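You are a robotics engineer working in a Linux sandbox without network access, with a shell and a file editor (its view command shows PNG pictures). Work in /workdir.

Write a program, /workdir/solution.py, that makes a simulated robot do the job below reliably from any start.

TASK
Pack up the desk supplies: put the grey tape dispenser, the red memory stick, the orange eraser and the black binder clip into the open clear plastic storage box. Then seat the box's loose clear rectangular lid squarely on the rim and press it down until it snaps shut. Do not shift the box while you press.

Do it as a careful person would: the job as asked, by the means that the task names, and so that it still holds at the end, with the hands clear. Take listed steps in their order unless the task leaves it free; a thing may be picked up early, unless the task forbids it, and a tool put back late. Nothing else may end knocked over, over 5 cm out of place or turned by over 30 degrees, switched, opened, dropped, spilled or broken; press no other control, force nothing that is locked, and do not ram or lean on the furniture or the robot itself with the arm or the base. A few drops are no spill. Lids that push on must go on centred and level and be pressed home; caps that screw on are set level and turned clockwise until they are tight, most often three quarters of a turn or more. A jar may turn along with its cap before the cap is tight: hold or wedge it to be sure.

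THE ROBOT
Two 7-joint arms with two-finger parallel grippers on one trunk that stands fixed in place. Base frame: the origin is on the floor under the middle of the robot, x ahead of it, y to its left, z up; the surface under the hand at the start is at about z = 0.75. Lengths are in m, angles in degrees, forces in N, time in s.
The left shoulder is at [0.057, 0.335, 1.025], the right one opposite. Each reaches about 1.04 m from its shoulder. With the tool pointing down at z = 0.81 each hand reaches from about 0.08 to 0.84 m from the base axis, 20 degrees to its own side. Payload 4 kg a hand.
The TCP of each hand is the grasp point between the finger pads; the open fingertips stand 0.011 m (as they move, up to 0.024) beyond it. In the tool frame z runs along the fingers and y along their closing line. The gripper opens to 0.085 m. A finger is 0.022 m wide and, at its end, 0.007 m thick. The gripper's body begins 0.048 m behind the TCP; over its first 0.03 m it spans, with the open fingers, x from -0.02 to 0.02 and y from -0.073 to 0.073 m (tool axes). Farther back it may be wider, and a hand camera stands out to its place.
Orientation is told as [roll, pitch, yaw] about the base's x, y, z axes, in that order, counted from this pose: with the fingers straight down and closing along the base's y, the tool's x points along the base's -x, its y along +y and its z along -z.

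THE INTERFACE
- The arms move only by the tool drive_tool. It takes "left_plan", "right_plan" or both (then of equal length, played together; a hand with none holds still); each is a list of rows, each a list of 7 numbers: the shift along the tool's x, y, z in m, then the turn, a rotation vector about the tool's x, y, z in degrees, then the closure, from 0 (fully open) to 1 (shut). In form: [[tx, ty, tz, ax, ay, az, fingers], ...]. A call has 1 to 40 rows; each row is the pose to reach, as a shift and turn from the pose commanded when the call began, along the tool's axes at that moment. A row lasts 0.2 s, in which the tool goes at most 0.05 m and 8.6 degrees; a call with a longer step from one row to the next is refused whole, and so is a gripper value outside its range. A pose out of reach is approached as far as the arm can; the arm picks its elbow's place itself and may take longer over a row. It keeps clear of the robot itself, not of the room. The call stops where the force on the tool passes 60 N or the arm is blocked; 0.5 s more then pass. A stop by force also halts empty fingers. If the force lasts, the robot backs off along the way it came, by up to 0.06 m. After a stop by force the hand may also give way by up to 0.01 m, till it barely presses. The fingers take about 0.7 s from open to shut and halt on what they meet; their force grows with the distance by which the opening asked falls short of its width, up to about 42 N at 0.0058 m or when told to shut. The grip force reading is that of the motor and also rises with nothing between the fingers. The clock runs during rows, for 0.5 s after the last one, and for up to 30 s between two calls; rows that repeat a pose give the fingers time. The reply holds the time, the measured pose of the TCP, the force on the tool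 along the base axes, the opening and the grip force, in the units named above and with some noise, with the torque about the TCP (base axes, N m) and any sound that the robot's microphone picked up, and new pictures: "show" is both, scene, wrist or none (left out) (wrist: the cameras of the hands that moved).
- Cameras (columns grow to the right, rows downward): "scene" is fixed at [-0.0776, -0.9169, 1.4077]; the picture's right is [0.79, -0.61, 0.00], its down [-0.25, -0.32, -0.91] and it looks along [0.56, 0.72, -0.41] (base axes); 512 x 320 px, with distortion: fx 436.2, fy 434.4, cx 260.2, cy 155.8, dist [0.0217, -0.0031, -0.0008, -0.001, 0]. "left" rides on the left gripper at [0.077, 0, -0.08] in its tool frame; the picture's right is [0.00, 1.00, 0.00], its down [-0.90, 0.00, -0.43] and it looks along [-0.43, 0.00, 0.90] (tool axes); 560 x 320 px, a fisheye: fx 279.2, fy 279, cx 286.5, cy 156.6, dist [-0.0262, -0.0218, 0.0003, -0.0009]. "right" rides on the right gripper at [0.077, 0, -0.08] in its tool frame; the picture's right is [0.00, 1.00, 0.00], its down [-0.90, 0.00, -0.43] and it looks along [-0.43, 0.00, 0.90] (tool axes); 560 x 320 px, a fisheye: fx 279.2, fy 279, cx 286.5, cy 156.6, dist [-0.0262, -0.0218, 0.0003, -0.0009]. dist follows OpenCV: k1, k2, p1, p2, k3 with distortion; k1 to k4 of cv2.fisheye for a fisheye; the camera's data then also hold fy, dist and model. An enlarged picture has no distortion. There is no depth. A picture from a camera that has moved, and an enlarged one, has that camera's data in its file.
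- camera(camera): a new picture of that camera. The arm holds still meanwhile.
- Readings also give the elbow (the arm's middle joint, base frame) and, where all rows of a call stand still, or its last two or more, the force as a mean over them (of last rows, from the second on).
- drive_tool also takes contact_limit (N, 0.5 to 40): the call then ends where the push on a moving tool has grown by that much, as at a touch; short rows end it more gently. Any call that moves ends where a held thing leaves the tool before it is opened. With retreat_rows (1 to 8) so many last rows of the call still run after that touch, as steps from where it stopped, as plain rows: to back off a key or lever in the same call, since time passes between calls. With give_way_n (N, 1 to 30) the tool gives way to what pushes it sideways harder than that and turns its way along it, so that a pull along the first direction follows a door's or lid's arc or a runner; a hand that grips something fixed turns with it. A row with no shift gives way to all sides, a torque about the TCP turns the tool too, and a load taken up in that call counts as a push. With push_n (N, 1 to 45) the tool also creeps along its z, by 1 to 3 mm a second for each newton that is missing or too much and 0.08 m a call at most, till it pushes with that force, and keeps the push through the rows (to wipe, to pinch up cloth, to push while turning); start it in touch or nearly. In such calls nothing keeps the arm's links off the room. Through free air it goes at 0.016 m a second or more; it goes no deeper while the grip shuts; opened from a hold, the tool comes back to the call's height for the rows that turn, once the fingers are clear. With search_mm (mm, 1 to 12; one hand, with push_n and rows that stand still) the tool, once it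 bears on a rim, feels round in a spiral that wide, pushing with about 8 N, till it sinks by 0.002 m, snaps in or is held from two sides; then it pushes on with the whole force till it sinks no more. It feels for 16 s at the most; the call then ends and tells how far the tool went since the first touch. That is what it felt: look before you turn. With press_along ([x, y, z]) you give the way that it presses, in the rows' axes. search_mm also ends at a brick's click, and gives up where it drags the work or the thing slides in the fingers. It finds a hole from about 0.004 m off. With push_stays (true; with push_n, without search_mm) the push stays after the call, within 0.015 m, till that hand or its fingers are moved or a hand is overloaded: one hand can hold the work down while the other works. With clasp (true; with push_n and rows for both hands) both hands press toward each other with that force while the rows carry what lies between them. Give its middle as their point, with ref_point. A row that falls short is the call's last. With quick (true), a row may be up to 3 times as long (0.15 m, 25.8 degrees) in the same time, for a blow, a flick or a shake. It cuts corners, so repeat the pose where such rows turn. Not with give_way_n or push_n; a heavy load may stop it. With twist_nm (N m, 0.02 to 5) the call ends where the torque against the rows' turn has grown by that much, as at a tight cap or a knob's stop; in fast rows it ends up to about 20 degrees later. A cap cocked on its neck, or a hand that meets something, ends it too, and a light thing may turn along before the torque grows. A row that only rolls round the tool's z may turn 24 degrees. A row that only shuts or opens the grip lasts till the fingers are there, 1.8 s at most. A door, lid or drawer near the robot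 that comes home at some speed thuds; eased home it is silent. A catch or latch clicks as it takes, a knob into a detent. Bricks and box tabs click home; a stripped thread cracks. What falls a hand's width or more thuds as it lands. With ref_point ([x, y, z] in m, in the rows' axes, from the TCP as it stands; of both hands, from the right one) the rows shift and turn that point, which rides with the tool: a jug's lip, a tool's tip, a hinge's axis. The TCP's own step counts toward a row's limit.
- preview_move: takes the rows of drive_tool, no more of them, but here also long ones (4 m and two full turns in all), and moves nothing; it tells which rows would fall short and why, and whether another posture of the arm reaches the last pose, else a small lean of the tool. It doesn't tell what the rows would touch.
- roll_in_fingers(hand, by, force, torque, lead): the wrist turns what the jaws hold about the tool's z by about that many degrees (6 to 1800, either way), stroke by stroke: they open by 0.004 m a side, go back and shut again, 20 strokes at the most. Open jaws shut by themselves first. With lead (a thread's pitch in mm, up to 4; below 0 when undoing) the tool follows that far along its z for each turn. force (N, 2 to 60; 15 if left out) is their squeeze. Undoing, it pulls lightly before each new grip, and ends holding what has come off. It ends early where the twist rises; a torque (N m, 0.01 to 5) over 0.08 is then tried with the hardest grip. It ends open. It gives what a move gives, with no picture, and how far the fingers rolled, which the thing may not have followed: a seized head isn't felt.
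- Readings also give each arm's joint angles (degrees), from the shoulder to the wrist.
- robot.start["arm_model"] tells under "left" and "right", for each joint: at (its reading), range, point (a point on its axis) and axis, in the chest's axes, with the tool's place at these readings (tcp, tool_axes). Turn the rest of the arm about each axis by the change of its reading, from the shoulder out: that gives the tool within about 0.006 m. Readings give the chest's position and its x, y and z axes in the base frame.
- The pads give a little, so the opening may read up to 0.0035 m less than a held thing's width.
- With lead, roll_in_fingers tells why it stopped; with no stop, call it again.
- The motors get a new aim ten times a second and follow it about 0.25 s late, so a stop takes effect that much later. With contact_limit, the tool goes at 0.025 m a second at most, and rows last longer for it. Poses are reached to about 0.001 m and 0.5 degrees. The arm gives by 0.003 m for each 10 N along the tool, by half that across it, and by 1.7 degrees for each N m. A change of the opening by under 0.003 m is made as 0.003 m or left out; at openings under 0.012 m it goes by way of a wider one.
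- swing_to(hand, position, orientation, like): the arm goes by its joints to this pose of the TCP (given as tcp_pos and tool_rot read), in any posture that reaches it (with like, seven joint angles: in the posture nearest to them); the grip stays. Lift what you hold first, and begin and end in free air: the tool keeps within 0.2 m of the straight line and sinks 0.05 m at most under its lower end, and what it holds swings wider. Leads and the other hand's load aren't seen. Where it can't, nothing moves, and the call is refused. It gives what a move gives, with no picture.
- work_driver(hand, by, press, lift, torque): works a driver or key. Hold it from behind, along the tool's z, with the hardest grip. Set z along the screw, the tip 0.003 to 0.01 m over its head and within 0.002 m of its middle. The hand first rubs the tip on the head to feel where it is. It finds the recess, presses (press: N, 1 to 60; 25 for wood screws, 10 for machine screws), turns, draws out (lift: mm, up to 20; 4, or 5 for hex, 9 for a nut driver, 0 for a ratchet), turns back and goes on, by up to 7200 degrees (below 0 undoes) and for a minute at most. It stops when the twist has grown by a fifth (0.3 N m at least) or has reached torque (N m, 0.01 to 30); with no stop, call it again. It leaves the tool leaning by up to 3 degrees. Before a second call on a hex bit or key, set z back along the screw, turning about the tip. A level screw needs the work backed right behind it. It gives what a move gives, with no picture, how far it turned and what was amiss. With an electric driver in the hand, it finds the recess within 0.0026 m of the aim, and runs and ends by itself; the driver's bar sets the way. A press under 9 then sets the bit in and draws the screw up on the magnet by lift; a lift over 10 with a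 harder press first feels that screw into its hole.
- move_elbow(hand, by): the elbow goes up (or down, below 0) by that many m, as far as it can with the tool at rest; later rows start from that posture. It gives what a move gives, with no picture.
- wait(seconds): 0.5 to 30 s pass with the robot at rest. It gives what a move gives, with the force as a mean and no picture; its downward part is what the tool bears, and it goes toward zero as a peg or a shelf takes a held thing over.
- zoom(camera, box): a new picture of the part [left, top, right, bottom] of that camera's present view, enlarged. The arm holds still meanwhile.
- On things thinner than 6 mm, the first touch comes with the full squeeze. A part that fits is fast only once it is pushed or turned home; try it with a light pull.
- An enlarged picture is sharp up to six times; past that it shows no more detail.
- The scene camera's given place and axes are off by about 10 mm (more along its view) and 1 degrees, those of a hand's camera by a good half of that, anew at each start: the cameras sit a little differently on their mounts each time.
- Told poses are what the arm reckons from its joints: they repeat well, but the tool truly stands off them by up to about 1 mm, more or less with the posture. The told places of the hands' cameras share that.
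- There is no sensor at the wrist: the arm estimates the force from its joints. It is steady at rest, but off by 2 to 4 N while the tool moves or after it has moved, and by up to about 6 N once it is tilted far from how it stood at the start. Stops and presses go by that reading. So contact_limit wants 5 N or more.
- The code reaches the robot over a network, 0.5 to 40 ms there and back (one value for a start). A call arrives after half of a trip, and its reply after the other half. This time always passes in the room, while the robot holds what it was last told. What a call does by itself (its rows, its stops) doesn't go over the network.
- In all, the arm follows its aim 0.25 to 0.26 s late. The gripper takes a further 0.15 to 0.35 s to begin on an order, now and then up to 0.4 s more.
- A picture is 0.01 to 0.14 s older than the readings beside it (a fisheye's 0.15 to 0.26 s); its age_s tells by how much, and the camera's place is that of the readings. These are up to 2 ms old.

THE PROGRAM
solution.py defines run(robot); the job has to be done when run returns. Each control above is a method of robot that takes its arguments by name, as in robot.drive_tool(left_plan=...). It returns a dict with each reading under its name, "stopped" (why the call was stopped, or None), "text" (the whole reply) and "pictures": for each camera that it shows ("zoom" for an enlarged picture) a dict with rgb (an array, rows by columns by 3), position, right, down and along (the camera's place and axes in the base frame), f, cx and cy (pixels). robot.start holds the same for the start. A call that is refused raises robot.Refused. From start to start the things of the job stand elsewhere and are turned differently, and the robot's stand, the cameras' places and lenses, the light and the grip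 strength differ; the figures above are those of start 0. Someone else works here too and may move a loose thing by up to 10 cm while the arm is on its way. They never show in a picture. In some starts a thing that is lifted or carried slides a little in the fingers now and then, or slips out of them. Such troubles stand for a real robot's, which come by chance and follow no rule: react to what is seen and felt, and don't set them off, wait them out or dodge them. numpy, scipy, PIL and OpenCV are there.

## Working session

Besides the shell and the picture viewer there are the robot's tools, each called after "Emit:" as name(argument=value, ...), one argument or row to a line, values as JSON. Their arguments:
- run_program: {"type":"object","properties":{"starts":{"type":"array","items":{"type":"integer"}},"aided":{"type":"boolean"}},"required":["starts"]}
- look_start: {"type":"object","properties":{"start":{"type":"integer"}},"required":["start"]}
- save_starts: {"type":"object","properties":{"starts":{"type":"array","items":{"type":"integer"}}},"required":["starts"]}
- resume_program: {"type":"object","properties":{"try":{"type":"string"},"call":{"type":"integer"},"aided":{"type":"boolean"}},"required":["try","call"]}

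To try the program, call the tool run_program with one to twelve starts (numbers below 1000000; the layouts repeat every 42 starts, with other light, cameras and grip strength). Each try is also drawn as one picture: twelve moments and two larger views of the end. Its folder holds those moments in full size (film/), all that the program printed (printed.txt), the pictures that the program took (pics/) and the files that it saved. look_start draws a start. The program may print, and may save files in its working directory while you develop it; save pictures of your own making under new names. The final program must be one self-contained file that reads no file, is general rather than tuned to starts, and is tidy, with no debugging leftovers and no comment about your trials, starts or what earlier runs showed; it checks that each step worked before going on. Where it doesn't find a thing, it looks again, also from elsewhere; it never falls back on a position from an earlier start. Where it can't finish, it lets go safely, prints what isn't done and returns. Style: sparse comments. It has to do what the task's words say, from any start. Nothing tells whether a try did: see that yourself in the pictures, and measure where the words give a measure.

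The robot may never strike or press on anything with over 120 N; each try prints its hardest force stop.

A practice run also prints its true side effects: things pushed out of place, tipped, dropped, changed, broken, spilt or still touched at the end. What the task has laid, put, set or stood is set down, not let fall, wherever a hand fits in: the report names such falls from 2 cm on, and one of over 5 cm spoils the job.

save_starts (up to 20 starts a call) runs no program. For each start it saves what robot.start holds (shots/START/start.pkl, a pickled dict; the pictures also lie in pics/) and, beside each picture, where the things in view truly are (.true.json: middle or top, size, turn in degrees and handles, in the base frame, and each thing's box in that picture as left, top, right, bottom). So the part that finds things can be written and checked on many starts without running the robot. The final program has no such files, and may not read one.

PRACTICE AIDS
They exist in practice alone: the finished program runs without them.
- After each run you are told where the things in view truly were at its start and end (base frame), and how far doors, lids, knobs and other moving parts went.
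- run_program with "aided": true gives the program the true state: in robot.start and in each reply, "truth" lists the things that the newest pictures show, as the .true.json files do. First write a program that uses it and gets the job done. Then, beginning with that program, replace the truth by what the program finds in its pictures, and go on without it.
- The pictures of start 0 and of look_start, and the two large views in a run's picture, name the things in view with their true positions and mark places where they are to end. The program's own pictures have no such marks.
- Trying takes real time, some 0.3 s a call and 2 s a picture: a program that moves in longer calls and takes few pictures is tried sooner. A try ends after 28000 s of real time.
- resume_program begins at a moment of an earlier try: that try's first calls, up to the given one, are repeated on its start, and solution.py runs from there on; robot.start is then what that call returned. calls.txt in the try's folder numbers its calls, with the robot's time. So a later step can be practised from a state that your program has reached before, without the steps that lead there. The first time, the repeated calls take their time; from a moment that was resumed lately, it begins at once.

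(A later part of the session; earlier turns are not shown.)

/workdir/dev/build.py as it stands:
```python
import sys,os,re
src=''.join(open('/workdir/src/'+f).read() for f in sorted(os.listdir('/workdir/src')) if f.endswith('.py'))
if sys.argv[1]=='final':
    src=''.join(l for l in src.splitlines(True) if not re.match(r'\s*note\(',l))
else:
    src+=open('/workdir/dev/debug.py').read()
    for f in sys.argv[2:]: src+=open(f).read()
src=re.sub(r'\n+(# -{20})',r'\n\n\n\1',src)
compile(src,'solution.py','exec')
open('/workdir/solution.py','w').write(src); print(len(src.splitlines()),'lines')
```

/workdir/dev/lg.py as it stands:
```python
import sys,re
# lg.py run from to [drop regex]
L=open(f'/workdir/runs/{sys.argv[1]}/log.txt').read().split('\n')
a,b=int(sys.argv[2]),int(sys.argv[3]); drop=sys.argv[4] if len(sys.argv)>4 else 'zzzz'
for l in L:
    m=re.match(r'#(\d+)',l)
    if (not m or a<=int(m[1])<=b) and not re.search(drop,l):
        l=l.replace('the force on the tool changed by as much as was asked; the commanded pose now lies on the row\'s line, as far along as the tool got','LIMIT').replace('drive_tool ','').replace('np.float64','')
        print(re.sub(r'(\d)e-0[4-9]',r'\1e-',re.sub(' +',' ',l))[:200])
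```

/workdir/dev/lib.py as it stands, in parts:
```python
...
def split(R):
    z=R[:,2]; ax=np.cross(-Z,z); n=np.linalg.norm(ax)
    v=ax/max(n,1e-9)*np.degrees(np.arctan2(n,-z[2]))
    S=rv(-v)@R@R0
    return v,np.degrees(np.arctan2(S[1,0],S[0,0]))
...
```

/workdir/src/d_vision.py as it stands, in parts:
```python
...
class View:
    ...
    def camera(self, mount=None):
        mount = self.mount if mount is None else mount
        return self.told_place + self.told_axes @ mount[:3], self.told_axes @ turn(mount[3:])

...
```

```bash
cd /workdir && cat dev/debug.py | head -60; python dev/build.py dev
```

```text
# ================= DEV ONLY
import pickle, time, traceback
DBG = dict(truth={}, pics=[], n=0, t=0.0, last=None)
def _true(th):
    t = DBG['truth'].get('box lid' if th.name == 'lid' else th.name)
    return t and th.at(t['centre'], t['yaw'] + 90 * (th.name == CLIP.name))
def _fmt(v):
    if isinstance(v, Thing):
        s = f'<{v.name[:6]} {v.xy[0]:.3f},{v.xy[1]:.3f},{wrap(v.yaw):.0f}'
        t = _true(v)
        if t: s += f' err {(v.xy[0]-t.xy[0])*1e3:.1f},{(v.xy[1]-t.xy[1])*1e3:.1f},{wrap(v.yaw-t.yaw,180 if v.size[0]>0.2 else 360):.1f}'
        return s + '>'
    if isinstance(v, (float, np.floating)): return f'{v:.4g}' if abs(v) > 1 else f'{v:.4f}'
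    if isinstance(v, np.ndarray): return '[' + ' '.join(f'{x:.3g}' for x in v.ravel()) + ']'
    if isinstance(v, tuple): return '(' + ' '.join(map(_fmt, v)) + ')'
    return str(v)
LOG = []
def note(*a, site=None):
    LOG.append(f"#{DBG['n']} t{DBG['t']:.0f} " + ' '.join(map(_fmt, a)))
    if site: DBG['site'] = site
class Proxy:
    def __init__(s, r): s.r = r; s.start = r.start; s.seen(r.start, 'start', {})
    def seen(s, rep, name, k):
        if name == 'preview_move': return note('   PREVIEW', rep['text'][:300])
        for t in rep.get('truth') or []:
            o = DBG['truth'].get(t['name'])
            if o and t['name'] in ('storage box', 'box lid', *[i.name for i in ITEMS]):
                d = np.subtract(t['centre'], o['centre'])
                if np.linalg.norm(d) > 0.0025 or abs(wrap(t['yaw'] - o['yaw'])) > 2:
                    note('   TRUE', t['name'], t['centre'], t['yaw'], 'tilt', t.get('tilt'), t.get('foot_top_z'))
            DBG['truth'][t['name']] = t
        if 'left_tcp_pos' in rep: DBG['last'] = rep; DBG['t'] = rep['t']
        odd = [l for l in rep.get('text', '').split('\n') if l and not l.startswith(('t:', 'left_', 'right_', 'chest', 'left joints', 'right joints'))]
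        if odd and name not in ('camera', 'start'):
            note('   SAYS', name, ' | '.join(odd)[:260], *[(h[0], np.array(rep[h + '_tcp_pos']), np.array(rep[h + '_ft_force']), np.round(rep[h + '_joint angles'])) for h in HANDS if h + '_plan' in k])
        for h in HANDS:
            if h + '_plan' in k and rep[h + '_joint angles'][5] < 0: note('   WRIST', h, np.round(rep[h + '_joint angles']))
        if 'left_tcp_pos' in rep and name != 'camera':
            DBG.setdefault('joints', []).append((DBG['n'], name, *[(np.array(rep[h + '_tcp_pos']), np.array(rep[h + '_tool_rot']), np.array(rep[h + '_joint angles'])) for h in HANDS]))
        if name == 'camera':
            h = k['camera']; r = DBG['last']
            DBG['pics'].append(dict(n=DBG['n'], hand=h, pic=rep['pictures'][h], pose=(np.array(r[h + '_tcp_pos']), from_rpy(r[h + '_tool_rot'])), width=r[h + '_width'], truth=dict(DBG['truth'])))
    def __getattr__(s, name):
        f = getattr(s.r, name)
        if name == 'Refused': return f
        def call(**k):
            DBG['n'] += 1
            rep = f(**k); s.seen(rep, name, k); return rep
        return call
_run = run
def run(robot):
    t0 = time.process_time()
    try: _run(Proxy(robot))
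    except Exception: LOG.append(traceback.format_exc()); print(LOG[-1][-600:])
    for n in ('box lid', 'storage box'):
        t = DBG['truth'].get(n)
        if t: LOG.append(f"#999 t0 FINAL {n} {t['centre']} {t['yaw']} {t.get('tilt')} {t.get('foot_top_z')}")
    open('log.txt', 'w').write('\n'.join(LOG) + '\n')
1750 lines
```

Emit:
resume_program(
  try="068_start734956",
  call=0,
  aided=true,
)

```text
refused: call: 1 to 229 in that try
```

Emit:
resume_program(
  try="068_start171373",
  call=0,
  aided=true,
)

```text
refused: call: 1 to 164 in that try
```

Emit:
resume_program(
  try="068_start734956",
  call=1,
  aided=true,
)

```text
start 734956: the program ran to its end; ended at 510 s after 223 calls; force stops 0; side effects: none; picture: runs/069_start734956/film.png
truly, at the start (base frame, m): tape dispenser middle [0.59, -0.418, 0.786], turned 146.0 degrees; storage box middle [0.699, -0.197, 0.801], turned 76.0 degrees; memory stick middle [0.615, 0.313, 0.755], turned -167.0 degrees; eraser middle [0.549, -0.186, 0.756], turned 45.0 degrees; binder clip middle [0.606, 0.238, 0.758], turned -56.0 degrees
truly, at the end (base frame, m): tape dispenser middle [0.627, -0.208, 0.79], turned 75.0 degrees; storage box middle [0.669, -0.195, 0.801], turned 73.0 degrees; memory stick middle [0.723, -0.141, 0.759], turned -104.0 degrees; eraser middle [0.7, -0.232, 0.76], turned 70.0 degrees; binder clip middle [0.709, -0.187, 0.766], turned 77.0 degrees; clear report folder cover flap middle [0.693, -0.676, 0.754], turned to -0.0 degrees (shut 0.0, open 180.0); report folder middle [0.693, -0.677, 0.753], turned 90.0 degrees; display headset middle [0.845, 0.584, 0.792], turned -60.0 degrees
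truly, parts that move: clear report folder cover flap turns from 0 (shut) to 180 (open) degrees: -0 at the start, -0 to -0 on the way, -0 at the end; stapler arm turns from -22 (shut) to 0 (open) degrees: -22 at the start, -22 to -22 on the way, -22 at the end; clip box lid turns from 0 (shut) to 150 (open) degrees: -0 at the start, -0 to -0 on the way, -0 at the end; display book cover flap turns from 0 (shut) to 180 (open) degrees: -0 at the start, -0 to -0 on the way, -0 at the end
The box is packed and shut.
calls 223 pics 48 cpu 39
```

Emit:
resume_program(
  try="068_start171373",
  call=1,
  aided=true,
)

```text
start 171373: the program ran to its end; ended at 451 s after 191 calls; force stops 0; side effects: none; picture: runs/070_start171373/film.png
truly, at the start (base frame, m): tape dispenser middle [0.497, -0.207, 0.786], turned -74.0 degrees; storage box middle [0.748, -0.036, 0.801], turned 93.0 degrees; memory stick middle [0.702, 0.354, 0.755], turned 108.0 degrees; eraser middle [0.594, 0.037, 0.756], turned -16.0 degrees; binder clip middle [0.653, 0.177, 0.758], turned 107.0 degrees
truly, at the end (base frame, m): tape dispenser middle [0.707, -0.067, 0.79], turned -88.0 degrees; storage box middle [0.744, -0.036, 0.801], turned 93.0 degrees; memory stick middle [0.76, 0.032, 0.759], turned 89.0 degrees; eraser middle [0.776, -0.054, 0.76], turned 4.0 degrees; binder clip middle [0.786, -0.112, 0.762], turned 101.0 degrees; clear report folder cover flap middle [0.643, -0.626, 0.754], turned to -0.0 degrees (shut 0.0, open 180.0); report folder middle [0.643, -0.627, 0.753], turned 90.0 degrees; display headset middle [0.795, 0.634, 0.792], turned -60.0 degrees; display book cover flap middle [0.666, -0.763, 0.768], turned to -0.0 degrees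 (shut 0.0, open 180.0); display book middle [0.668, -0.762, 0.764], turned -162.0 degrees
truly, parts that move: clear report folder cover flap turns from 0 (shut) to 180 (open) degrees: -0 at the start, -0 to -0 on the way, -0 at the end; display book cover flap turns from 0 (shut) to 180 (open) degrees: -0 at the start, -0 to -0 on the way, -0 at the end; stapler arm turns from -22 (shut) to 0 (open) degrees: -22 at the start, -22 to -22 on the way, -22 at the end; clip box lid turns from 0 (shut) to 150 (open) degrees: -0 at the start, -0 to -0 on the way, -0 at the end
The box is packed and shut.
calls 191 pics 43 cpu 36
```

```bash
cd /workdir && cp final_v4.py solution.py; python dev/lg.py 069_start734956 24 125 'follow box|moved\?|pre-grasp' | cut -c1-190 | head -90
```

```text
#27 t55 calibrated right <storag 0.701,-0.196,77 err 2.0,0.7,0.6> 0.8302 [-0.987 -3.07 7.93 0.2 0.0429 0.335]
#27 t55 survey 1 <tape d 0.589,-0.417,146 err -0.5,0.9,0.0>
#27 t55 survey 1 <memory 0.613,0.314,-166 err -1.8,1.3,0.8>
#27 t55 survey 1 <eraser 0.551,-0.185,45 err 2.0,1.0,-0.2>
#27 t55 survey 3 <binder 0.607,0.241,36 err 0.7,2.7,2.2>
#27 t55 front edge 0.5280
#29 t60 close look tape dispenser <tape d 0.592,-0.418,147 err 2.1,0.1,1.0> 0.0000
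#29 t60 plan tape dispenser right 0 0.0169 0.0062 [0.59 1.27 -0.02 0 0.01 -0.11 -0 -180 -0.16 -0 0.87 -0.02]
#33 t65 TRUE tape dispenser [0.535, -0.342, 0.786] 148 tilt 0 [0.75, 0.822]
#34 t72 gripped 0.0000 0.0580 <tape d 0.592,-0.418,147 err 58.1,-75.9,-1.0>
#34 t72 NOT TAKEN tape dispenser False 0.5921 -0.4179 147 0.7500
#38 t78 close look tape dispenser <tape d 0.538,-0.342,149 err 3.7,-0.8,0.0> 0.0000
#40 t81 close look tape dispenser <tape d 0.536,-0.342,149 err 2.2,-0.8,0.0> 0.0000
#40 t81 plan tape dispenser right 0 0.0159 0.0064 [0.95 -0.62 0.07 0 0.41 -0.1 0 180 0.05 0.15 0.27 -0.02]
#45 t95 gripped 0.0581 0.0580 <tape d 0.536,-0.342,149 err 2.2,-0.8,0.0>
#46 t95 in hand tape dispenser 0 0.5362 -0.3418 149 0.7500 True
#47 t95 TRUE tape dispenser [0.531, -0.343, 0.786] 149 tilt 0 [0.75, 0.822]
#47 t96 SAYS stopped in row 4 (right hand): the held thing left the tool; the commanded pose is now the measured one (r [0.537 -0.343 0.853] [1.5 -0.7 0.1] [-1 35 1 96 -1 50 -28])
#49 t99 outline right <storag 0.701,-0.196,77 err 1.9,1.0,0.7> 0.9717
#51 t101 close look tape dispenser <tape d 0.533,-0.343,150 err 2.4,0.3,1.0> 0.0000
#51 t101 plan tape dispenser right 0 0.0161 0.0064 [1 3.14 0.92 0 0.02 -0.11 -0.01 -0.29 -0.2 -0.72 0.85 -0.02]
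#55 t114 gripped 0.0583 0.0580 <tape d 0.533,-0.343,150 err 2.4,0.3,1.0>
#55 t114 in hand tape dispenser 0 0.5334 -0.3427 150 0.7500 False
#56 t114 TRUE tape dispenser [0.531, -0.342, 0.914] 149 tilt 0 [0.878, 0.95]
#57 t116 TRUE tape dispenser [0.695, -0.213, 0.913] 76 tilt 0 [0.877, 0.949]
#58 t125 TRUE tape dispenser [0.695, -0.219, 0.791] 76 tilt 0 [0.755, 0.828]
#58 t130 put 0.0013 0.0581 [1.5 -0.2 -5.4] <tape d 0.696,-0.220,76 err 1.1,-0.8,0.5>
#62 t138 close look tape dispenser <tape d 0.698,-0.218,77 err 2.0,1.1,1.0> 0.0000
#62 t138 room <tape d 0.698,-0.218,77 err 2.0,1.1,1.0> 0.0023 0.0374 right 0.0043 [0.01 -2.19 0.08 0.03 0 -0.11 0.24 0.18 0.88 -2.74 0.39 -0.02]
#66 t153 gripped 0.0192 0.0190 <tape d 0.698,-0.218,77 err 2.0,1.1,1.0>
#66 t153 in hand tape dispenser 0 0.6980 -0.2179 77 0.7540 False
#68 t154 TRUE tape dispenser [0.657, -0.211, 0.792] 77 tilt 2 [0.754, 0.831]
#68 t154 TRUE storage box [0.669, -0.194, 0.801] 74 tilt 0 [0.75, 0.852]
#69 t158 SAYS stopped in row 5 (right hand): LIMIT (r [0.665 -0.18 0.847] [0.5 0.4 -1.7] [6 53 -20 64 20 65 51])
#73 t164 close look tape dispenser <tape d 0.658,-0.212,78 err 0.8,0.0,1.0> 0.0377
#75 t167 close look tape dispenser <tape d 0.660,-0.211,77 err 2.7,0.9,0.0> 0.0000
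#79 t171 outline right <storag 0.670,-0.194,74 err 2.0,1.0,0.8> 0.9623
#79 t171 room <tape d 0.660,-0.211,77 err 2.7,0.9,0.0> 0.0051 0.0374 right 0.0040 [0.2 -0.69 -1.18 0.02 0.05 -0.11 0.24 0.48 0.31 -2.86 0.87 -0.01]
#83 t186 gripped 0.0192 0.0190 <tape d 0.660,-0.211,77 err 1.7,0.9,0.0>
#83 t186 in hand tape dispenser 0 0.6597 -0.2111 77 0.7540 False
#84 t186 TRUE tape dispenser [0.658, -0.211, 0.802] 77 tilt 0 [0.765, 0.839]
#85 t187 TRUE tape dispenser [0.626, -0.21, 0.805] 74 tilt 2 [0.767, 0.843]
#86 t189 TRUE tape dispenser [0.626, -0.209, 0.793] 74 tilt 2 [0.754, 0.831]
#87 t190 TRUE tape dispenser [0.627, -0.208, 0.79] 75 tilt 0 [0.754, 0.826]
#90 t197 close look tape dispenser <tape d 0.626,-0.208,76 err -1.3,-0.2,1.0> 0.0000
#92 t200 close look tape dispenser <tape d 0.628,-0.208,75 err 0.7,-0.4,0.0> 0.0000
#92 t200 room <tape d 0.628,-0.208,75 err 0.7,-0.4,0.0> 0.0372 0.0369 right 0.0040 [0.94 -1.07 -3.09 0.03 0.04 -0.11 0.24 0.45 -1.7 -1.62 0.94 -0]
#95 t210 close look memory stick <memory 0.614,0.314,-167 err -0.8,1.1,0.1> 0.0454
#95 t210 plan memory stick left 0 0.0131 0.0098 [0.79 -3.85 -2.49 -0.01 0.63 0.28 -0.22 -180 -1.15 -20.6 0.43 -0]
#100 t222 gripped 0.0192 0.0190 <memory 0.614,0.314,-167 err -0.8,0.1,0.1>
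#101 t222 in hand memory stick 0 0.6142 0.3141 -166.9 0.7500 True
#102 t223 eased 0.0192 25.1
#103 t223 TRUE memory stick [0.618, 0.319, 0.882] -167 tilt 0 [0.877, 0.888]
#104 t224 TRUE memory stick [0.701, -0.138, 0.887] -105 tilt 21 [0.874, 0.899]
#106 t228 TRUE memory stick [0.723, -0.142, 0.765] -104 tilt 22 [0.752, 0.778]
#106 t233 put 0.0033 0.0189 [-2.7 -0.5 4.6] <memory 0.721,-0.143,-106 err -2.2,-0.7,-1.7>
#107 t233 TRUE memory stick [0.723, -0.141, 0.759] -104 tilt 0 [0.754, 0.765]
#111 t245 close look memory stick <memory 0.725,-0.139,-103 err 1.6,1.5,0.8> 0.0301
#113 t247 close look eraser <eraser 0.551,-0.183,46 err 2.2,2.7,0.7> 0.0913
#113 t247 plan eraser right 90 0.0053 0.0063 [0.22 -20.6 -0.08 0 0.04 -0.11 -0.16 -180 -5.42 -18.9 0.02 -0.01]
#118 t264 gripped 0.0621 0.0620 <eraser 0.551,-0.183,46 err 1.2,1.7,-0.3>
#119 t264 NOT TAKEN eraser True 0.5512 -0.1833 45.67 0.7500
#123 t272 close look eraser <eraser 0.552,-0.182,47 err 2.2,2.8,0.5> 0.0821
#123 t272 plan eraser right 90 0.0065 0.0061 [0.88 20.1 0.03 0 0 -0.11 -0.27 -3.57 1.57 3.4 0.89 -0.01]
```

```bash
cd /workdir && python dev/lg.py 070_start171373 24 145 'follow box|moved\?|pre-grasp' | cut -c1-230 | head -90
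```

```text
#27 t55 calibrated right <storag 0.748,-0.037,94 err 0.2,-0.9,0.5> 0.8231 [0.3 -2.48 -4.55 0.356 0.412 -0.0438]
#27 t55 survey 1 <tape d 0.498,-0.209,-74 err 1.3,-2.0,0.0>
#27 t55 survey 1 <memory 0.700,0.353,109 err -1.5,-1.0,0.7>
#27 t55 survey 1 <eraser 0.595,0.036,-16 err 0.7,-1.5,0.1>
#27 t55 survey 2 <binder 0.650,0.177,-163 err -3.4,0.2,-0.0>
#27 t55 front edge 0.4760
#29 t61 close look tape dispenser <tape d 0.497,-0.207,-74 err 0.4,0.2,0.0> 0.0000
#29 t61 plan tape dispenser right 0 0.0092 0.0057 [0.5 2.41 5.51 0 0.02 -0.11 -0.05 -180 0.95 -7.28 1 -0.01]
#33 t67 TRUE tape dispenser [0.408, -0.189, 0.786] -74 tilt 0 [0.75, 0.822]
#34 t75 gripped 0.0000 0.0580 <tape d 0.497,-0.207,-74 err 89.4,-17.8,0.0>
#34 t75 NOT TAKEN tape dispenser False 0.4974 -0.2068 286 0.7500
#38 t82 close look tape dispenser <tape d 0.408,-0.193,-73 err -0.4,-3.6,1.0> 0.4565
#40 t85 close look tape dispenser <tape d 0.409,-0.188,-74 err 0.7,0.5,0.0> 0.1664
#40 t85 plan tape dispenser right 0 0.0102 0.0054 [0.43 2.19 0.63 0 0 -0.12 -0.05 180 3.6 -7.79 0.99 -0.02]
#45 t102 gripped 0.0580 0.0580 <tape d 0.409,-0.188,-74 err 0.7,0.5,0.0>
#46 t102 in hand tape dispenser 0 0.4087 -0.1885 286 0.7500 True
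#47 t102 TRUE tape dispenser [0.409, -0.189, 0.913] -74 tilt 0 [0.877, 0.95]
#48 t104 TRUE tape dispenser [0.74, -0.066, 0.92] -86 tilt 8 [0.877, 0.964]
#50 t119 TRUE tape dispenser [0.757, -0.063, 0.8] -86 tilt 8 [0.757, 0.843]
#50 t124 put 0.0014 0.0580 [-2 1.2 -5.7] <tape d 0.757,-0.064,-86 err -0.1,-0.6,-0.2>
#51 t124 TRUE tape dispenser [0.759, -0.061, 0.79] -87 tilt 0 [0.754, 0.826]
#51 t124 TRUE storage box [0.745, -0.036, 0.801] 93 tilt 0 [0.75, 0.852]
#54 t132 close look tape dispenser <tape d 0.759,-0.061,-87 err 0.1,0.4,0.0> 0.0000
#54 t132 room <tape d 0.759,-0.061,-87 err 0.1,0.4,0.0> 0.0132 0.0377 right 0.0040 [0.91 22.7 -5.08 0.04 0.44 -0.1 0.24 -180 -2.56 -3.27 0.14 -0.01]
#58 t148 gripped 0.0195 0.0190 <tape d 0.759,-0.061,-87 err -0.9,0.4,0.0>
#58 t148 in hand tape dispenser 0 0.7591 -0.0606 273 0.7540 False
#59 t148 TRUE tape dispenser [0.762, -0.063, 0.801] -87 tilt 5 [0.76, 0.843]
#60 t150 TRUE tape dispenser [0.708, -0.064, 0.805] -87 tilt 6 [0.761, 0.849]
#61 t152 TRUE tape dispenser [0.709, -0.064, 0.796] -87 tilt 5 [0.754, 0.838]
#62 t154 TRUE tape dispenser [0.707, -0.067, 0.79] -88 tilt 0 [0.754, 0.826]
#65 t161 close look tape dispenser <tape d 0.705,-0.067,-89 err -1.8,0.4,-1.0> 0.0000
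#67 t164 close look tape dispenser <tape d 0.707,-0.067,-88 err 0.3,0.4,0.0> 0.0000
#67 t164 room <tape d 0.707,-0.067,-88 err 0.3,0.4,0.0> 0.0380 0.0390 right 0.0019 [0.57 2.88 -0.87 0.03 0.1 -0.12 0.25 181 1.01 -2.87 0.24 0]
#70 t175 close look memory stick <memory 0.702,0.354,109 err -0.5,-0.0,0.7> 0.0410
#70 t175 plan memory stick left 0 0.0097 0.0050 [0.98 5.53 1.09 0 0.14 0.29 -0.12 -4.04 -0.01 -9.87 0.43 -0.01]
#75 t188 gripped 0.0192 0.0190 <memory 0.702,0.354,109 err -0.5,-0.0,0.7>
#76 t188 in hand memory stick 0 0.7015 0.3540 108.7 0.7500 True
#77 t189 eased 0.0192 24.8
#78 t189 TRUE memory stick [0.701, 0.354, 0.882] 108 tilt 0 [0.876, 0.887]
#79 t191 TRUE memory stick [0.75, 0.035, 0.882] 88 tilt 9 [0.875, 0.889]
#81 t194 TRUE memory stick [0.759, 0.032, 0.761] 89 tilt 8 [0.754, 0.768]
#81 t199 put 0.0011 0.0192 [-1.5 -0.6 0.1] <memory 0.759,0.031,89 err 0.1,-0.7,-0.1>
#85 t205 close look memory stick <memory 0.757,0.019,-91 err -1.7,-13.0,-179.9> 0.0466
#87 t207 close look eraser <eraser 0.594,0.037,-16 err -0.4,0.4,0.0> 0.0767
#87 t207 plan eraser right 0 0.0143 0.0071 [0.2 17.3 0.03 -0 0 -0.09 -0.2 -90.2 -0.3 2.71 0.37 -0.03]
#93 t229 gripped 0.0221 0.0220 <eraser 0.594,0.037,-16 err -0.4,-0.6,0.0>
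#94 t229 in hand eraser 0 0.5936 0.0374 344 0.7500 True
#95 t230 eased 0.0221 24.7
#96 t230 TRUE eraser [0.594, 0.037, 0.883] -16 tilt 0 [0.877, 0.889]
#97 t232 TRUE eraser [0.763, -0.057, 0.882] 3 tilt 3 [0.874, 0.889]
#99 t234 TRUE eraser [0.776, -0.054, 0.762] 4 tilt 4 [0.754, 0.77]
#99 t240 put 0.0041 0.0221 [-1.4 0.3 5] <eraser 0.775,-0.056,3 err -1.5,-1.7,-0.8>
#103 t244 close look eraser <eraser 0.776,-0.054,5 err 1.0,0.6,0.7> 0.0456
#106 t251 close look binder clip <binder 0.649,0.177,-162 err -3.8,-0.3,0.9> 0.1188
#106 t251 plan binder clip left 0 0.0121 0.0082 [0.77 -6.03 -0.02 -0.02 0.2 -0.32 -0.22 93.8 -26.8 -21 0.72 -0]
#111 t265 gripped 0.0320 0.0320 <binder 0.649,0.177,-162 err -2.8,-2.3,-0.1>
#112 t265 in hand binder clip 0 0.6492 0.1767 -162.1 0.7500 True
#113 t266 eased 0.0320 24.5
#114 t266 TRUE binder clip [0.654, 0.179, 0.885] 108 tilt 0 [0.877, 0.894]
#115 t268 TRUE binder clip [0.759, -0.059, 0.897] 92 tilt 34 [0.875, 0.92]
#117 t270 TRUE binder clip [0.784, -0.107, 0.777] 92 tilt 35 [0.754, 0.799]
#117 t276 put 0.0009 0.0320 [-2.5 1.4 1] <binder 0.781,-0.107,-169 err -3.2,-0.4,9.2>
#118 t276 TRUE binder clip [0.786, -0.113, 0.762] 101 tilt 0 [0.754, 0.771]
#122 t287 close look binder clip <binder 0.784,-0.113,-172 err -2.3,0.3,-2.8> 0.0304
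#124 t289 outline right <storag 0.744,-0.037,93 err -0.2,-0.6,-0.1> 0.8396
#127 t296 outline left <lid 0.820,0.270,90 err -0.1,-0.1,0.3> 0.8545
#127 t296 lid plan 0.0139 ([0.691 0.3] 90.26 0.7500 None)
#127 t296 slide left 0.0175 [0 15 175]
#131 t307 SAYS stopped in row 9 (left hand): LIMIT (l [0.828 0.269 0.774] [-2.7 -0.7 1.9] [3 70 -6 39 7 56 -2])
#131 t307 touch [0.000504 -0.000575 6.04e-] [-2.7 -0.7 1.9]
#133 t308 TRUE box lid [0.693, 0.3, 0.755] -90 tilt 0 [0.75, 0.76]
#137 t318 outline right <storag 0.744,-0.037,93 err 0.2,-1.4,-0.1> 0.8302
#140 t325 outline left <lid 0.691,0.300,90 err -0.6,0.1,0.2> 0.8545
#140 t325 lid plan 0.0202 ([0.744 -0.0374] 92.89 0.8460 ((0 0.2360 0.0000 0) {'left': (18.0), 'right': (30.0)}))
#145 t344 clasp 0.0087 [-2.2 5.8 0.2] [-0.3 -3.4 2.2] <lid 0.691,0.300,90 err -1.6,-0.9,-0.8>
```

```bash
cd /workdir && cat > solution.py <<'E'
def show(r, tag):
    print(tag, r['t'], r['right_tcp_pos'], r['right_tool_rot'], r['right_width'], r['right_grasp_force'], r.get('stopped'),
          [(t['centre'], t['yaw'], t.get('tilt'), t.get('foot_top_z')) for t in r.get('truth') or [] if t['name'] == 'eraser'])
def run(robot):
    show(robot.start, 'start')
    print([l for l in robot.start['text'].split('\n') if not l.startswith(('left', 'right', 'chest'))])
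    for i in range(3):
        c = robot.camera(camera='right')
        print([(t['centre'], t['yaw'], t.get('tilt'), t.get('foot_top_z')) for t in c.get('truth') or [] if t['name'] == 'eraser'])
        show(robot.wait(seconds=0.5), 'wait')
E
grep -h "left the tool" runs/*/log.txt | cut -c1-40,125-190 | awk '{print}' | tail -60
```

```text
#80 t174    SAYS drive_tool heard: thud  now the measured one (r [0.495 0.148 0.899] [0.2 -1.2 0.3] [29 46
#142 t349    SAYS drive_tool heard: thuds now the measured one (l [0.54 -0.0289 0.908] [1.8 -0.3 -0.4] [24
#36 t63    SAYS drive_tool stopped in roed one (r [0.565 -0.242 0.847] [0.8 0 0.9] [-4 42 -22 88 18 54 30]
#48 t99    SAYS drive_tool stopped in roed one (r [0.77 -0.0227 0.848] [-0.7 -0.8 2] [11 63 -25 46 15 53 1
#95 t217    SAYS drive_tool stopped in rred one (r [0.579 -0.0934 0.886] [-0.3 0 -0.3] [5 51 -41 70 32 72 
#47 t89    SAYS drive_tool stopped in roed one (r [0.633 -0.424 0.867] [2 -0.3 -1.1] [-10 47 -0 69 1 66 1]
#35 t72    SAYS drive_tool stopped in roed one (r [0.673 -0.374 0.878] [1.4 1.2 0.2] [-1 43 -1 77 10 51 -4
#48 t106    SAYS drive_tool stopped in rred one (r [0.75 -0.0303 0.85] [-0.4 -0.1 -1.3] [19 59 -14 51 15 5
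#95 t221    SAYS drive_tool stopped in rred one (r [0.606 -0.225 0.847] [0.2 -0.2 1.4] [29 42 8 90 26 46 -
#35 t74    SAYS drive_tool stopped in roed one (r [0.631 -0.425 0.872] [-1.5 0 0] [-11 44 -2 73 2 61 0])
#44 t94    SAYS drive_tool stopped in roed one (r [0.633 -0.426 0.872] [-1 1.4 -0.9] [-10 51 -0 60 0 77 0]
#103 t226    SAYS drive_tool stopped in ured one (r [0.615 -0.108 0.848] [0.2 -3 0.4] [14 52 -29 70 39 68 
#88 t199    SAYS drive_tool stopped in rred one (r [0.508 -0.0582 0.898] [0.5 0.4 0] [23 50 -21 63 17 86 -
#86 t184    SAYS drive_tool stopped in rred one (r [0.63 -0.0432 0.857] [-0.6 2.1 -0.6] [31 41 1 90 17 27 
#88 t198    SAYS drive_tool stopped in rred one (r [0.528 -0.247 0.886] [0.5 0.6 -2.5] [-7 42 -21 81 6 71 
#49 t114    SAYS drive_tool stopped in rred one (r [0.63 -0.0766 0.849] [2.4 -1 2.2] [32 50 17 68 -17 61 -
#36 t70    SAYS drive_tool stopped in roed one (r [0.692 -0.345 0.87] [-0.2 0.3 -0.1] [-13 48 -20 69 14 56
#45 t89    SAYS drive_tool stopped in roed one (r [0.695 -0.343 0.901] [1.1 -0.4 1.7] [-19 43 -24 78 12 46
#47 t96    SAYS drive_tool stopped in roed one (r [0.537 -0.343 0.853] [1.5 -0.7 0.1] [-1 35 1 96 -1 50 -2
```

Emit:
resume_program(
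  try="068_start171373",
  call=96,
  aided=true,
)

```text
start 171373: the program ran to its end; ended at 229 s after 6 calls; force stops 0; side effects: eraser is still touched; picture: runs/071_start171373/film.png
truly, at the start (base frame, m): tape dispenser middle [0.497, -0.207, 0.786], turned -74.0 degrees; storage box middle [0.748, -0.036, 0.801], turned 93.0 degrees; memory stick middle [0.702, 0.354, 0.755], turned 108.0 degrees; eraser middle [0.594, 0.037, 0.756], turned -16.0 degrees; binder clip middle [0.653, 0.177, 0.758], turned 107.0 degrees
truly, at the end (base frame, m): tape dispenser middle [0.709, -0.064, 0.79], turned -87.0 degrees; storage box middle [0.744, -0.035, 0.801], turned 93.0 degrees; memory stick middle [0.765, 0.03, 0.759], turned 80.0 degrees; eraser middle [0.593, 0.038, 0.883], turned -15.0 degrees; binder clip middle [0.653, 0.177, 0.758], turned 107.0 degrees; box lid middle [0.82, 0.27, 0.755], turned -90.0 degrees; torn wrapper middle [0.966, 0.035, 0.757], its own corners [[0.928, 0.01, 0.751], [0.995, 0.01, 0.767], [1.004, 0.06, 0.753], [0.935, 0.063, 0.77]], 89% lying open; display headset middle [0.795, 0.634, 0.792], turned -60.0 degrees
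truly, parts that move: clear report folder cover flap turns from 0 (shut) to 180 (open) degrees: -0 at the start, -0 to -0 on the way, -0 at the end; display book cover flap turns from 0 (shut) to 180 (open) degrees: -0 at the start, -0 to -0 on the way, -0 at the end; stapler arm turns from -22 (shut) to 0 (open) degrees: -22 at the start, -22 to -22 on the way, -22 at the end; clip box lid turns from 0 (shut) to 150 (open) degrees: -0 at the start, -0 to -0 on the way, -0 at the end
start 226.2 [0.5909, 0.0382, 0.9042] [-0.1, -4.4, -14.9] 0.0221 25.1 None [([0.592, 0.038, 0.883], -15.0, 0, [0.877, 0.889])]
['t: 226.2']
[([0.592, 0.038, 0.883], -15.0, 0, [0.877, 0.889])]
wait 227.2 [0.5911, 0.038, 0.9038] [-0.1, -4.4, -15.0] 0.0221 25.0 None [([0.593, 0.038, 0.883], -15.0, 0, [0.877, 0.889])]
[([0.593, 0.038, 0.883], -15.0, 0, [0.877, 0.889])]
wait 228.3 [0.5911, 0.0381, 0.9038] [0.0, -4.4, -15.0] 0.0221 24.3 None [([0.593, 0.038, 0.883], -15.0, 0, [0.877, 0.889])]
[([0.593, 0.038, 0.883], -15.0, 0, [0.877, 0.889])]
wait 229.3 [0.5911, 0.038, 0.9038] [0.0, -4.4, -15.0] 0.0221 24.7 None [([0.593, 0.038, 0.883], -15.0, 0, [0.877, 0.889])]
```

Emit:
resume_program(
  try="068_start171373",
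  call=97,
  aided=true,
)

```text
start 171373: the program ran to its end; ended at 235 s after 6 calls; force stops 0; side effects: eraser is still touched; picture: runs/072_start171373/film.png
truly, at the start (base frame, m): tape dispenser middle [0.497, -0.207, 0.786], turned -74.0 degrees; storage box middle [0.748, -0.036, 0.801], turned 93.0 degrees; memory stick middle [0.702, 0.354, 0.755], turned 108.0 degrees; eraser middle [0.594, 0.037, 0.756], turned -16.0 degrees; binder clip middle [0.653, 0.177, 0.758], turned 107.0 degrees
truly, at the end (base frame, m): tape dispenser middle [0.709, -0.064, 0.79], turned -87.0 degrees; storage box middle [0.744, -0.035, 0.801], turned 93.0 degrees; memory stick middle [0.765, 0.03, 0.759], turned 80.0 degrees; eraser middle [0.777, -0.063, 0.892], turned -176.0 degrees; binder clip middle [0.653, 0.177, 0.758], turned 107.0 degrees; torn wrapper middle [0.966, 0.035, 0.757], its own corners [[0.928, 0.01, 0.751], [0.995, 0.01, 0.767], [1.004, 0.06, 0.753], [0.935, 0.063, 0.77]], 89% lying open; tissue pack middle [1.072, -0.002, 0.783]; stapler arm middle [1.041, 0.108, 0.795], turned to -22.0 degrees (shut -22.0, open 0.0); stapler middle [1.042, 0.11, 0.763], turned -104.0 degrees; box lid middle [0.82, 0.27, 0.755], turned -90.0 degrees; file rack middle [0.943, -0.364, 0.891], turned -86.0 degrees; display headset middle [0.795, 0.634, 0.792], turned -60.0 degrees; sheet of paper middle [1.145, -0.105, 0.75], its own corners [[1.035, -0.039, 0.75], [1.045, -0.186, 0.75], [1.255, -0.172, 0.75], [1.245, -0.024, 0.75]], 100% lying open
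truly, parts that move: stapler arm turns from -22 (shut) to 0 (open) degrees: -22 at the start, -22 to -22 on the way, -22 at the end
start 231.9 [0.7687, -0.0644, 0.9142] [-0.2, 18.4, -176.5] 0.0221 24.6 None [([0.777, -0.063, 0.892], -177.0, 23, [0.875, 0.909])]
['t: 231.9']
[([0.777, -0.063, 0.892], -177.0, 23, [0.875, 0.91])]
wait 233.0 [0.7687, -0.0643, 0.9143] [-0.2, 18.4, -176.5] 0.0221 24.9 None [([0.777, -0.063, 0.892], -176.0, 23, [0.875, 0.91])]
[([0.777, -0.063, 0.892], -176.0, 23, [0.875, 0.91])]
wait 234.0 [0.7687, -0.0643, 0.9143] [-0.2, 18.4, -176.5] 0.0221 25.0 None [([0.777, -0.063, 0.892], -176.0, 23, [0.875, 0.91])]
[([0.777, -0.063, 0.892], -176.0, 23, [0.875, 0.91])]
wait 235.1 [0.7687, -0.0644, 0.9143] [-0.2, 18.4, -176.5] 0.0221 25.0 None [([0.777, -0.063, 0.892], -176.0, 23, [0.875, 0.91])]
```

Emit:
resume_program(
  try="068_start171373",
  call=99,
  aided=true,
)

```text
start 171373: the program ran to its end; ended at 241 s after 6 calls; force stops 0; side effects: eraser is still touched; picture: runs/073_start171373/film.png
truly, at the start (base frame, m): tape dispenser middle [0.497, -0.207, 0.786], turned -74.0 degrees; storage box middle [0.748, -0.036, 0.801], turned 93.0 degrees; memory stick middle [0.702, 0.354, 0.755], turned 108.0 degrees; eraser middle [0.594, 0.037, 0.756], turned -16.0 degrees; binder clip middle [0.653, 0.177, 0.758], turned 107.0 degrees
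truly, at the end (base frame, m): tape dispenser middle [0.709, -0.064, 0.79], turned -87.0 degrees; storage box middle [0.744, -0.034, 0.801], turned 93.0 degrees; memory stick middle [0.765, 0.03, 0.759], turned 80.0 degrees; eraser middle [0.779, -0.063, 0.771], turned -176.0 degrees; binder clip middle [0.653, 0.177, 0.758], turned 107.0 degrees; torn wrapper middle [0.966, 0.035, 0.757], its own corners [[0.928, 0.01, 0.751], [0.995, 0.01, 0.767], [1.004, 0.06, 0.753], [0.935, 0.063, 0.77]], 89% lying open; tissue pack middle [1.072, -0.002, 0.783]; stapler middle [1.042, 0.11, 0.763], turned -104.0 degrees; stapler arm middle [1.041, 0.108, 0.795], turned to -22.0 degrees (shut -22.0, open 0.0); box lid middle [0.82, 0.27, 0.755], turned -90.0 degrees; file rack middle [0.943, -0.364, 0.891], turned -86.0 degrees; sheet of paper middle [1.145, -0.105, 0.75], its own corners [[1.035, -0.039, 0.75], [1.045, -0.186, 0.75], [1.255, -0.172, 0.75], [1.245, -0.024, 0.75]], 100% lying open; display headset middle [0.795, 0.634, 0.792], turned -60.0 degrees; clip box lid middle [1.161, 0.157, 0.789], turned to -0.0 degrees (shut 0.0, open 150.0); paper clip box middle [1.162, 0.158, 0.769], turned -62.0 degrees
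truly, parts that move: stapler arm turns from -22 (shut) to 0 (open) degrees: -22 at the start, -22 to -22 on the way, -22 at the end; clip box lid turns from 0 (shut) to 150 (open) degrees: -0 at the start, -0 to -0 on the way, -0 at the end
start 237.4 [0.7715, -0.0639, 0.7947] [0.0, 18.2, -176.6] 0.0221 25.1 None [([0.779, -0.063, 0.771], -177.0, 22, [0.754, 0.788])]
['t: 237.4']
[([0.779, -0.063, 0.771], -177.0, 22, [0.754, 0.788])]
wait 238.4 [0.7714, -0.0638, 0.7947] [0.1, 18.2, -176.5] 0.0221 25.0 None [([0.779, -0.063, 0.771], -176.0, 22, [0.754, 0.788])]
[([0.779, -0.063, 0.771], -176.0, 22, [0.754, 0.788])]
wait 239.5 [0.7714, -0.0638, 0.7947] [0.0, 18.2, -176.5] 0.0221 24.3 None [([0.779, -0.063, 0.771], -176.0, 22, [0.754, 0.788])]
[([0.779, -0.063, 0.771], -176.0, 22, [0.754, 0.788])]
wait 240.5 [0.7713, -0.0637, 0.7947] [0.0, 18.2, -176.5] 0.0221 24.7 None [([0.779, -0.063, 0.771], -176.0, 22, [0.754, 0.788])]
```

```bash
cd /workdir && cp final_v4.py solution.py
```

```text
(no output)
```

```bash
cd /workdir && ls runs/072_start171373/pics/*.png | tail -4; python - <<'E'
import cv2,glob,numpy as np
fs=['runs/068_start171373/pics/119_right.png','runs/068_start171373/pics/123_right.png',sorted(glob.glob('runs/071_start171373/pics/*_right.png'))[-1],sorted(glob.glob('runs/072_start171373/pics/*_right.png'))[-1]]
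ims=[cv2.resize(cv2.convertScaleAbs(cv2.imread(f)[130:300,225:345],alpha=1.5),None,fx=3.3,fy=3.3,interpolation=cv2.INTER_CUBIC) for f in fs]
for im,f in zip(ims,fs): cv2.putText(im,f[5:8]+' '+f[-13:],(3,20),0,.6,(0,255,255),1)
cv2.imwrite('viz/p.png',np.hstack(ims))
E
```

```text
runs/072_start171373/pics/125_right.png
runs/072_start171373/pics/127_right.png
runs/072_start171373/pics/129_right.png
```

View /workdir/viz/p.png

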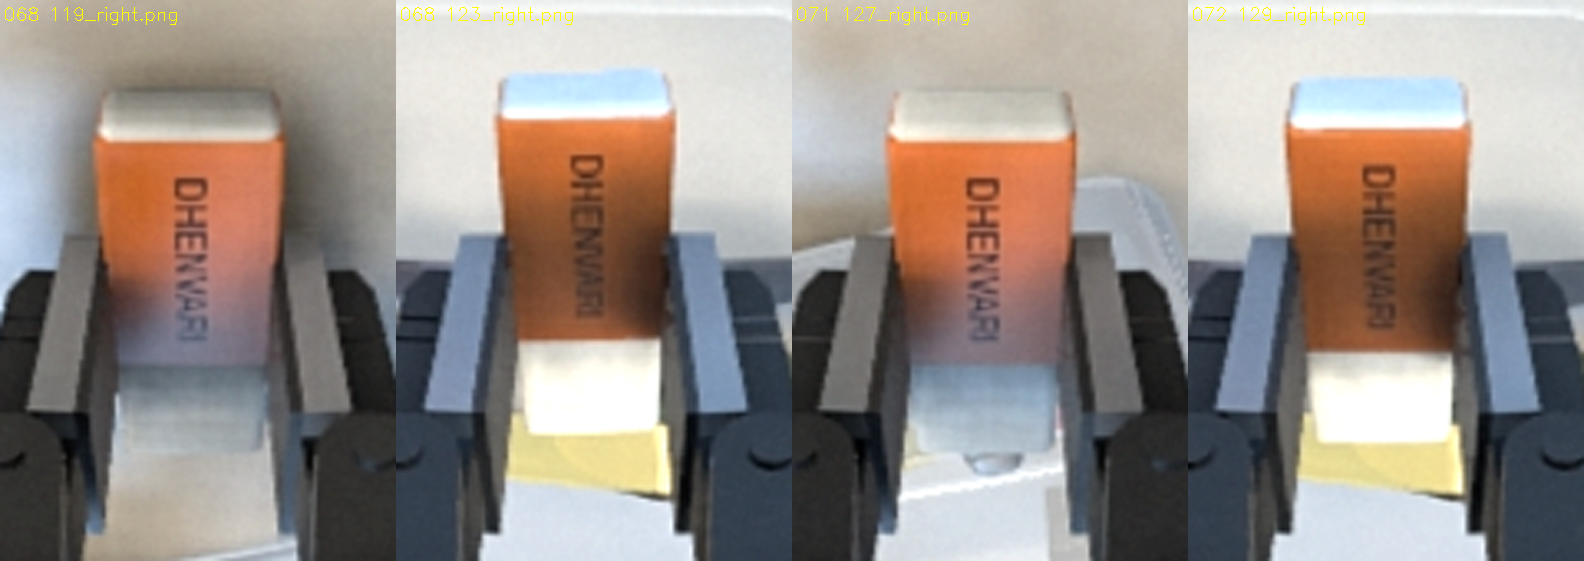

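```bash
cd /workdir && python - <<'E'
import glob,re,collections,numpy as np
S=collections.defaultdict(list)
for f in sorted(glob.glob('runs/*/log.txt')):
    for l in open(f):
        m=re.match(r'#\d+ t\d+ put (\S+) (\S+) \[(.*?)\] <(\w+)',l)
        if m: S[m[4]].append((float(m[1]),f[5:20]))
for k,v in S.items():
    a=np.array([x for x,_ in v])*1000
    print(k,len(a),np.histogram(a,[-50,0,2,3,4,5,6,8,10,15,25,200])[0], [(round(x*1000),f[:-1]) for x,f in v if x>0.007][:14])
E
grep -n "LIGHT_SQUEEZE" -B2 -A2 src_bak*/h_pack.py | grep -i "#\|\"\"\"" | head; ls -d src_bak*; ls dev; grep -n "def lies_as_seen" -A22 src/d_vision.py; grep -n "^class View" -A50 src/*.py | cut -d- -f3- | head -70
```

```text
binder 160 [  4 124  11   5   4   5   3   1   0   0   3] [(8, '023_start0/log'), (124, '023_start4/log'), (131, '023_start4/log'), (137, '023_start4/log')]
eraser 141 [  1 110  10  10   2   2   1   0   1   0   4] [(123, '022_start2/log'), (122, '023_start1/log'), (159, '023_start1/log'), (166, '023_start1/log'), (14, '023_start3/log')]
memory 158 [  3 139   3   3   2   1   2   1   0   0   4] [(9, '023_start0/log'), (123, '023_start1/log'), (134, '023_start1/log'), (138, '023_start1/log'), (35, '025_start8/log')]
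tape 128 [ 3 89  7  8  5  2  8  2  3  0  1] [(126, '021_start0/log'), (12, '023_start4/log'), (7, '036_start17/lo'), (15, '037_start21/lo'), (7, '038_start50/lo'), (9, '039_start63/lo'), (9, '046_start125/l'), (12, '062_start214/l')]
src_bak039
src_bak047
src_bak053
src_bak054
src_bak066
build.py
cam.py
common.py
crop.py
data.py
debug.py
ends.py
exp.py
exp_roll.py
exp_search.py
exp_seat.py
exp_survey.py
hm.py
hm2.py
ih1.py
ih2.py
ih3.py
ih4.py
ih5.py
inhand.py
jstat.py
jt.py
layouts.py
lg.py
lib.py
mont.py
mounts.pkl
moved.py
o1.py
o2.py
o3.py
o4.py
odd.py
pics.py
room.py
room2.py
scene.py
seat.py
shiftp.py
shifts.json
sub.py
summ.py
t1.py
t2.py
t3.py
t4.py
t41.py
t_B.py
t_N.py
t_S.py
t_S2.py
t_cal.py
t_items.py
t_lay.py
t_lid.py
t_lid2.py
t_plan.py
t_plan2.py
t_plan3.py
t_rack.py
t_rack2.py
t_reg.py
t_surv.py
t_surv2.py
t_tape.py
tile.py
v1.py
x_diag.py
x_f0.py
x_f1.py
x_prev.py
x_short.py
x_show.py
x_slide.py
x_wound.py
273:def lies_as_seen(view, item):
274-    """From close by: whether the item's patch, or the nearer end of the dispenser's strip, is in its place."""
275-    if item.name == TAPE.name:
276-        outward = item.yaw + 180 * ((view.camera()[0] - item.centre) @ heading(item.yaw) < 0)
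277-        end = grid(item.centre + 0.066 * heading(outward), (0.014, 0.002), 0.002, item.foot + 0.058, outward)
278-        yellow = yellowness(view.sample(end)).mean(1)
279-        return (yellow[:-3] - yellow[3:] > 0.22).any()
280-    length, _, height = PATCH[item.name]
281-    behind = (item.size[0] - (0.012 if item.name == CLIP.name else length)) / 2
282-    colour = view.sample(grid(item.centre - behind * heading(item.yaw), 0.007, 0.001, item.foot + height, item.yaw))
283-    return (colour[..., 1] < -0.9 if item.name == CLIP.name else redness(colour) > 0.08).mean() > 0.12
284-
285-
286-def find_front_edge(view):
287-    """How far ahead the desk begins on the robot's left."""
288-    level = grid((0.5, 0.28), (0.14, 0.2), 0.004, DESK)
289-    warm = view.sample(level)[..., 0]
290-    steps = np.nan_to_num(np.clip(warm[4:] - warm[:-4], -0.3, 0.3)).sum(1)
291-    return level[2 + abs(steps).argmax(), 0, 0]
292-
293-
294-class Clutter(Thing):
295-    """Other things on the desk, as a map of the distance to them."""
src/d_vision.py:4:class View:
    """A hand camera's picture; `mount` (shift, then turn) corrects the camera's told place."""

    def __init__(self, picture, mount, hidden=()):
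        self.picture, self.mount, self.hidden = picture, np.array(mount), hidden
        self.told_axes = np.array([picture["right"], picture["down"], picture["along"]], float).T
        self.told_place = np.array(picture["position"], float)
        self.focal = np.array([picture["f"], picture.get("fy", picture["f"])])
        self.middle = np.array([picture["cx"], picture["cy"]])
        self.angles = np.linspace(0, 1.25, 2000)
        self.radii = self.angles * (1 + sum(k * self.angles ** (2 * i + 2) for i, k in enumerate(picture["dist"])))
        rgb = np.asarray(picture["rgb"])
        rows, columns = np.indices(rgb.shape[:2])
        blind = (np.hypot(columns - self.middle[0], rows - self.middle[1]) > 0.93 * self.focal[0]).astype(np.uint8)
        for part in hidden:
            ahead = part[(part - self.told_place) @ self.told_axes[:, 2] > 0.02]
            if len(ahead) > 2:
                cv2.fillConvexPoly(blind, cv2.convexHull(self.project(ahead).astype(np.int32)), 1)
        margin = 9 if self.mount.any() else 31
        blind = cv2.dilate(blind, np.ones((margin, margin), np.uint8)) > 0
        self.colour = np.log(rgb.astype(np.float32) + 6)
        self.colour -= self.desk_colour(self.colour[~blind])
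        self.colour[blind] = np.nan

    @staticmethod
    def desk_colour(pixels):
        light = pixels[pixels[:, 1] > np.percentile(pixels[:, 1], 80) - 0.5]
        warmth = light[:, 0] - light[:, 2]
        low, high = np.percentile(warmth, (45, 90))
        return np.median(light[(warmth >= low) & (warmth <= high)], 0)

    def without(self, thing):
        return View(self.picture, self.mount, [*self.hidden, thing.shell() @ turn_z(thing.yaw).T + thing.centre])

    def camera(self, mount=None):
        mount = self.mount if mount is None else mount
        return self.told_place + self.told_axes @ mount[:3], self.told_axes @ turn(mount[3:])

    def project(self, points):
        place, axes = self.camera()
        local = (points - place) @ axes
        off = np.hypot(local[..., 0], local[..., 1]) + 1e-12
        radius = np.interp(np.arctan2(off, local[..., 2]), self.angles, self.radii, right=3.0)
        return local[..., :2] * (radius / off)[..., None] * self.focal + self.middle

    def on_level(self, pixels, z, mount=None):
        place, axes = self.camera(mount)
        flat = (pixels - self.middle) / self.focal
        radius = np.linalg.norm(flat, axis=-1, keepdims=True) + 1e-12
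        angle = np.interp(radius, self.radii, self.angles)
        rays = np.concatenate([flat / radius * np.sin(angle), np.cos(angle)], -1) @ axes.T
```

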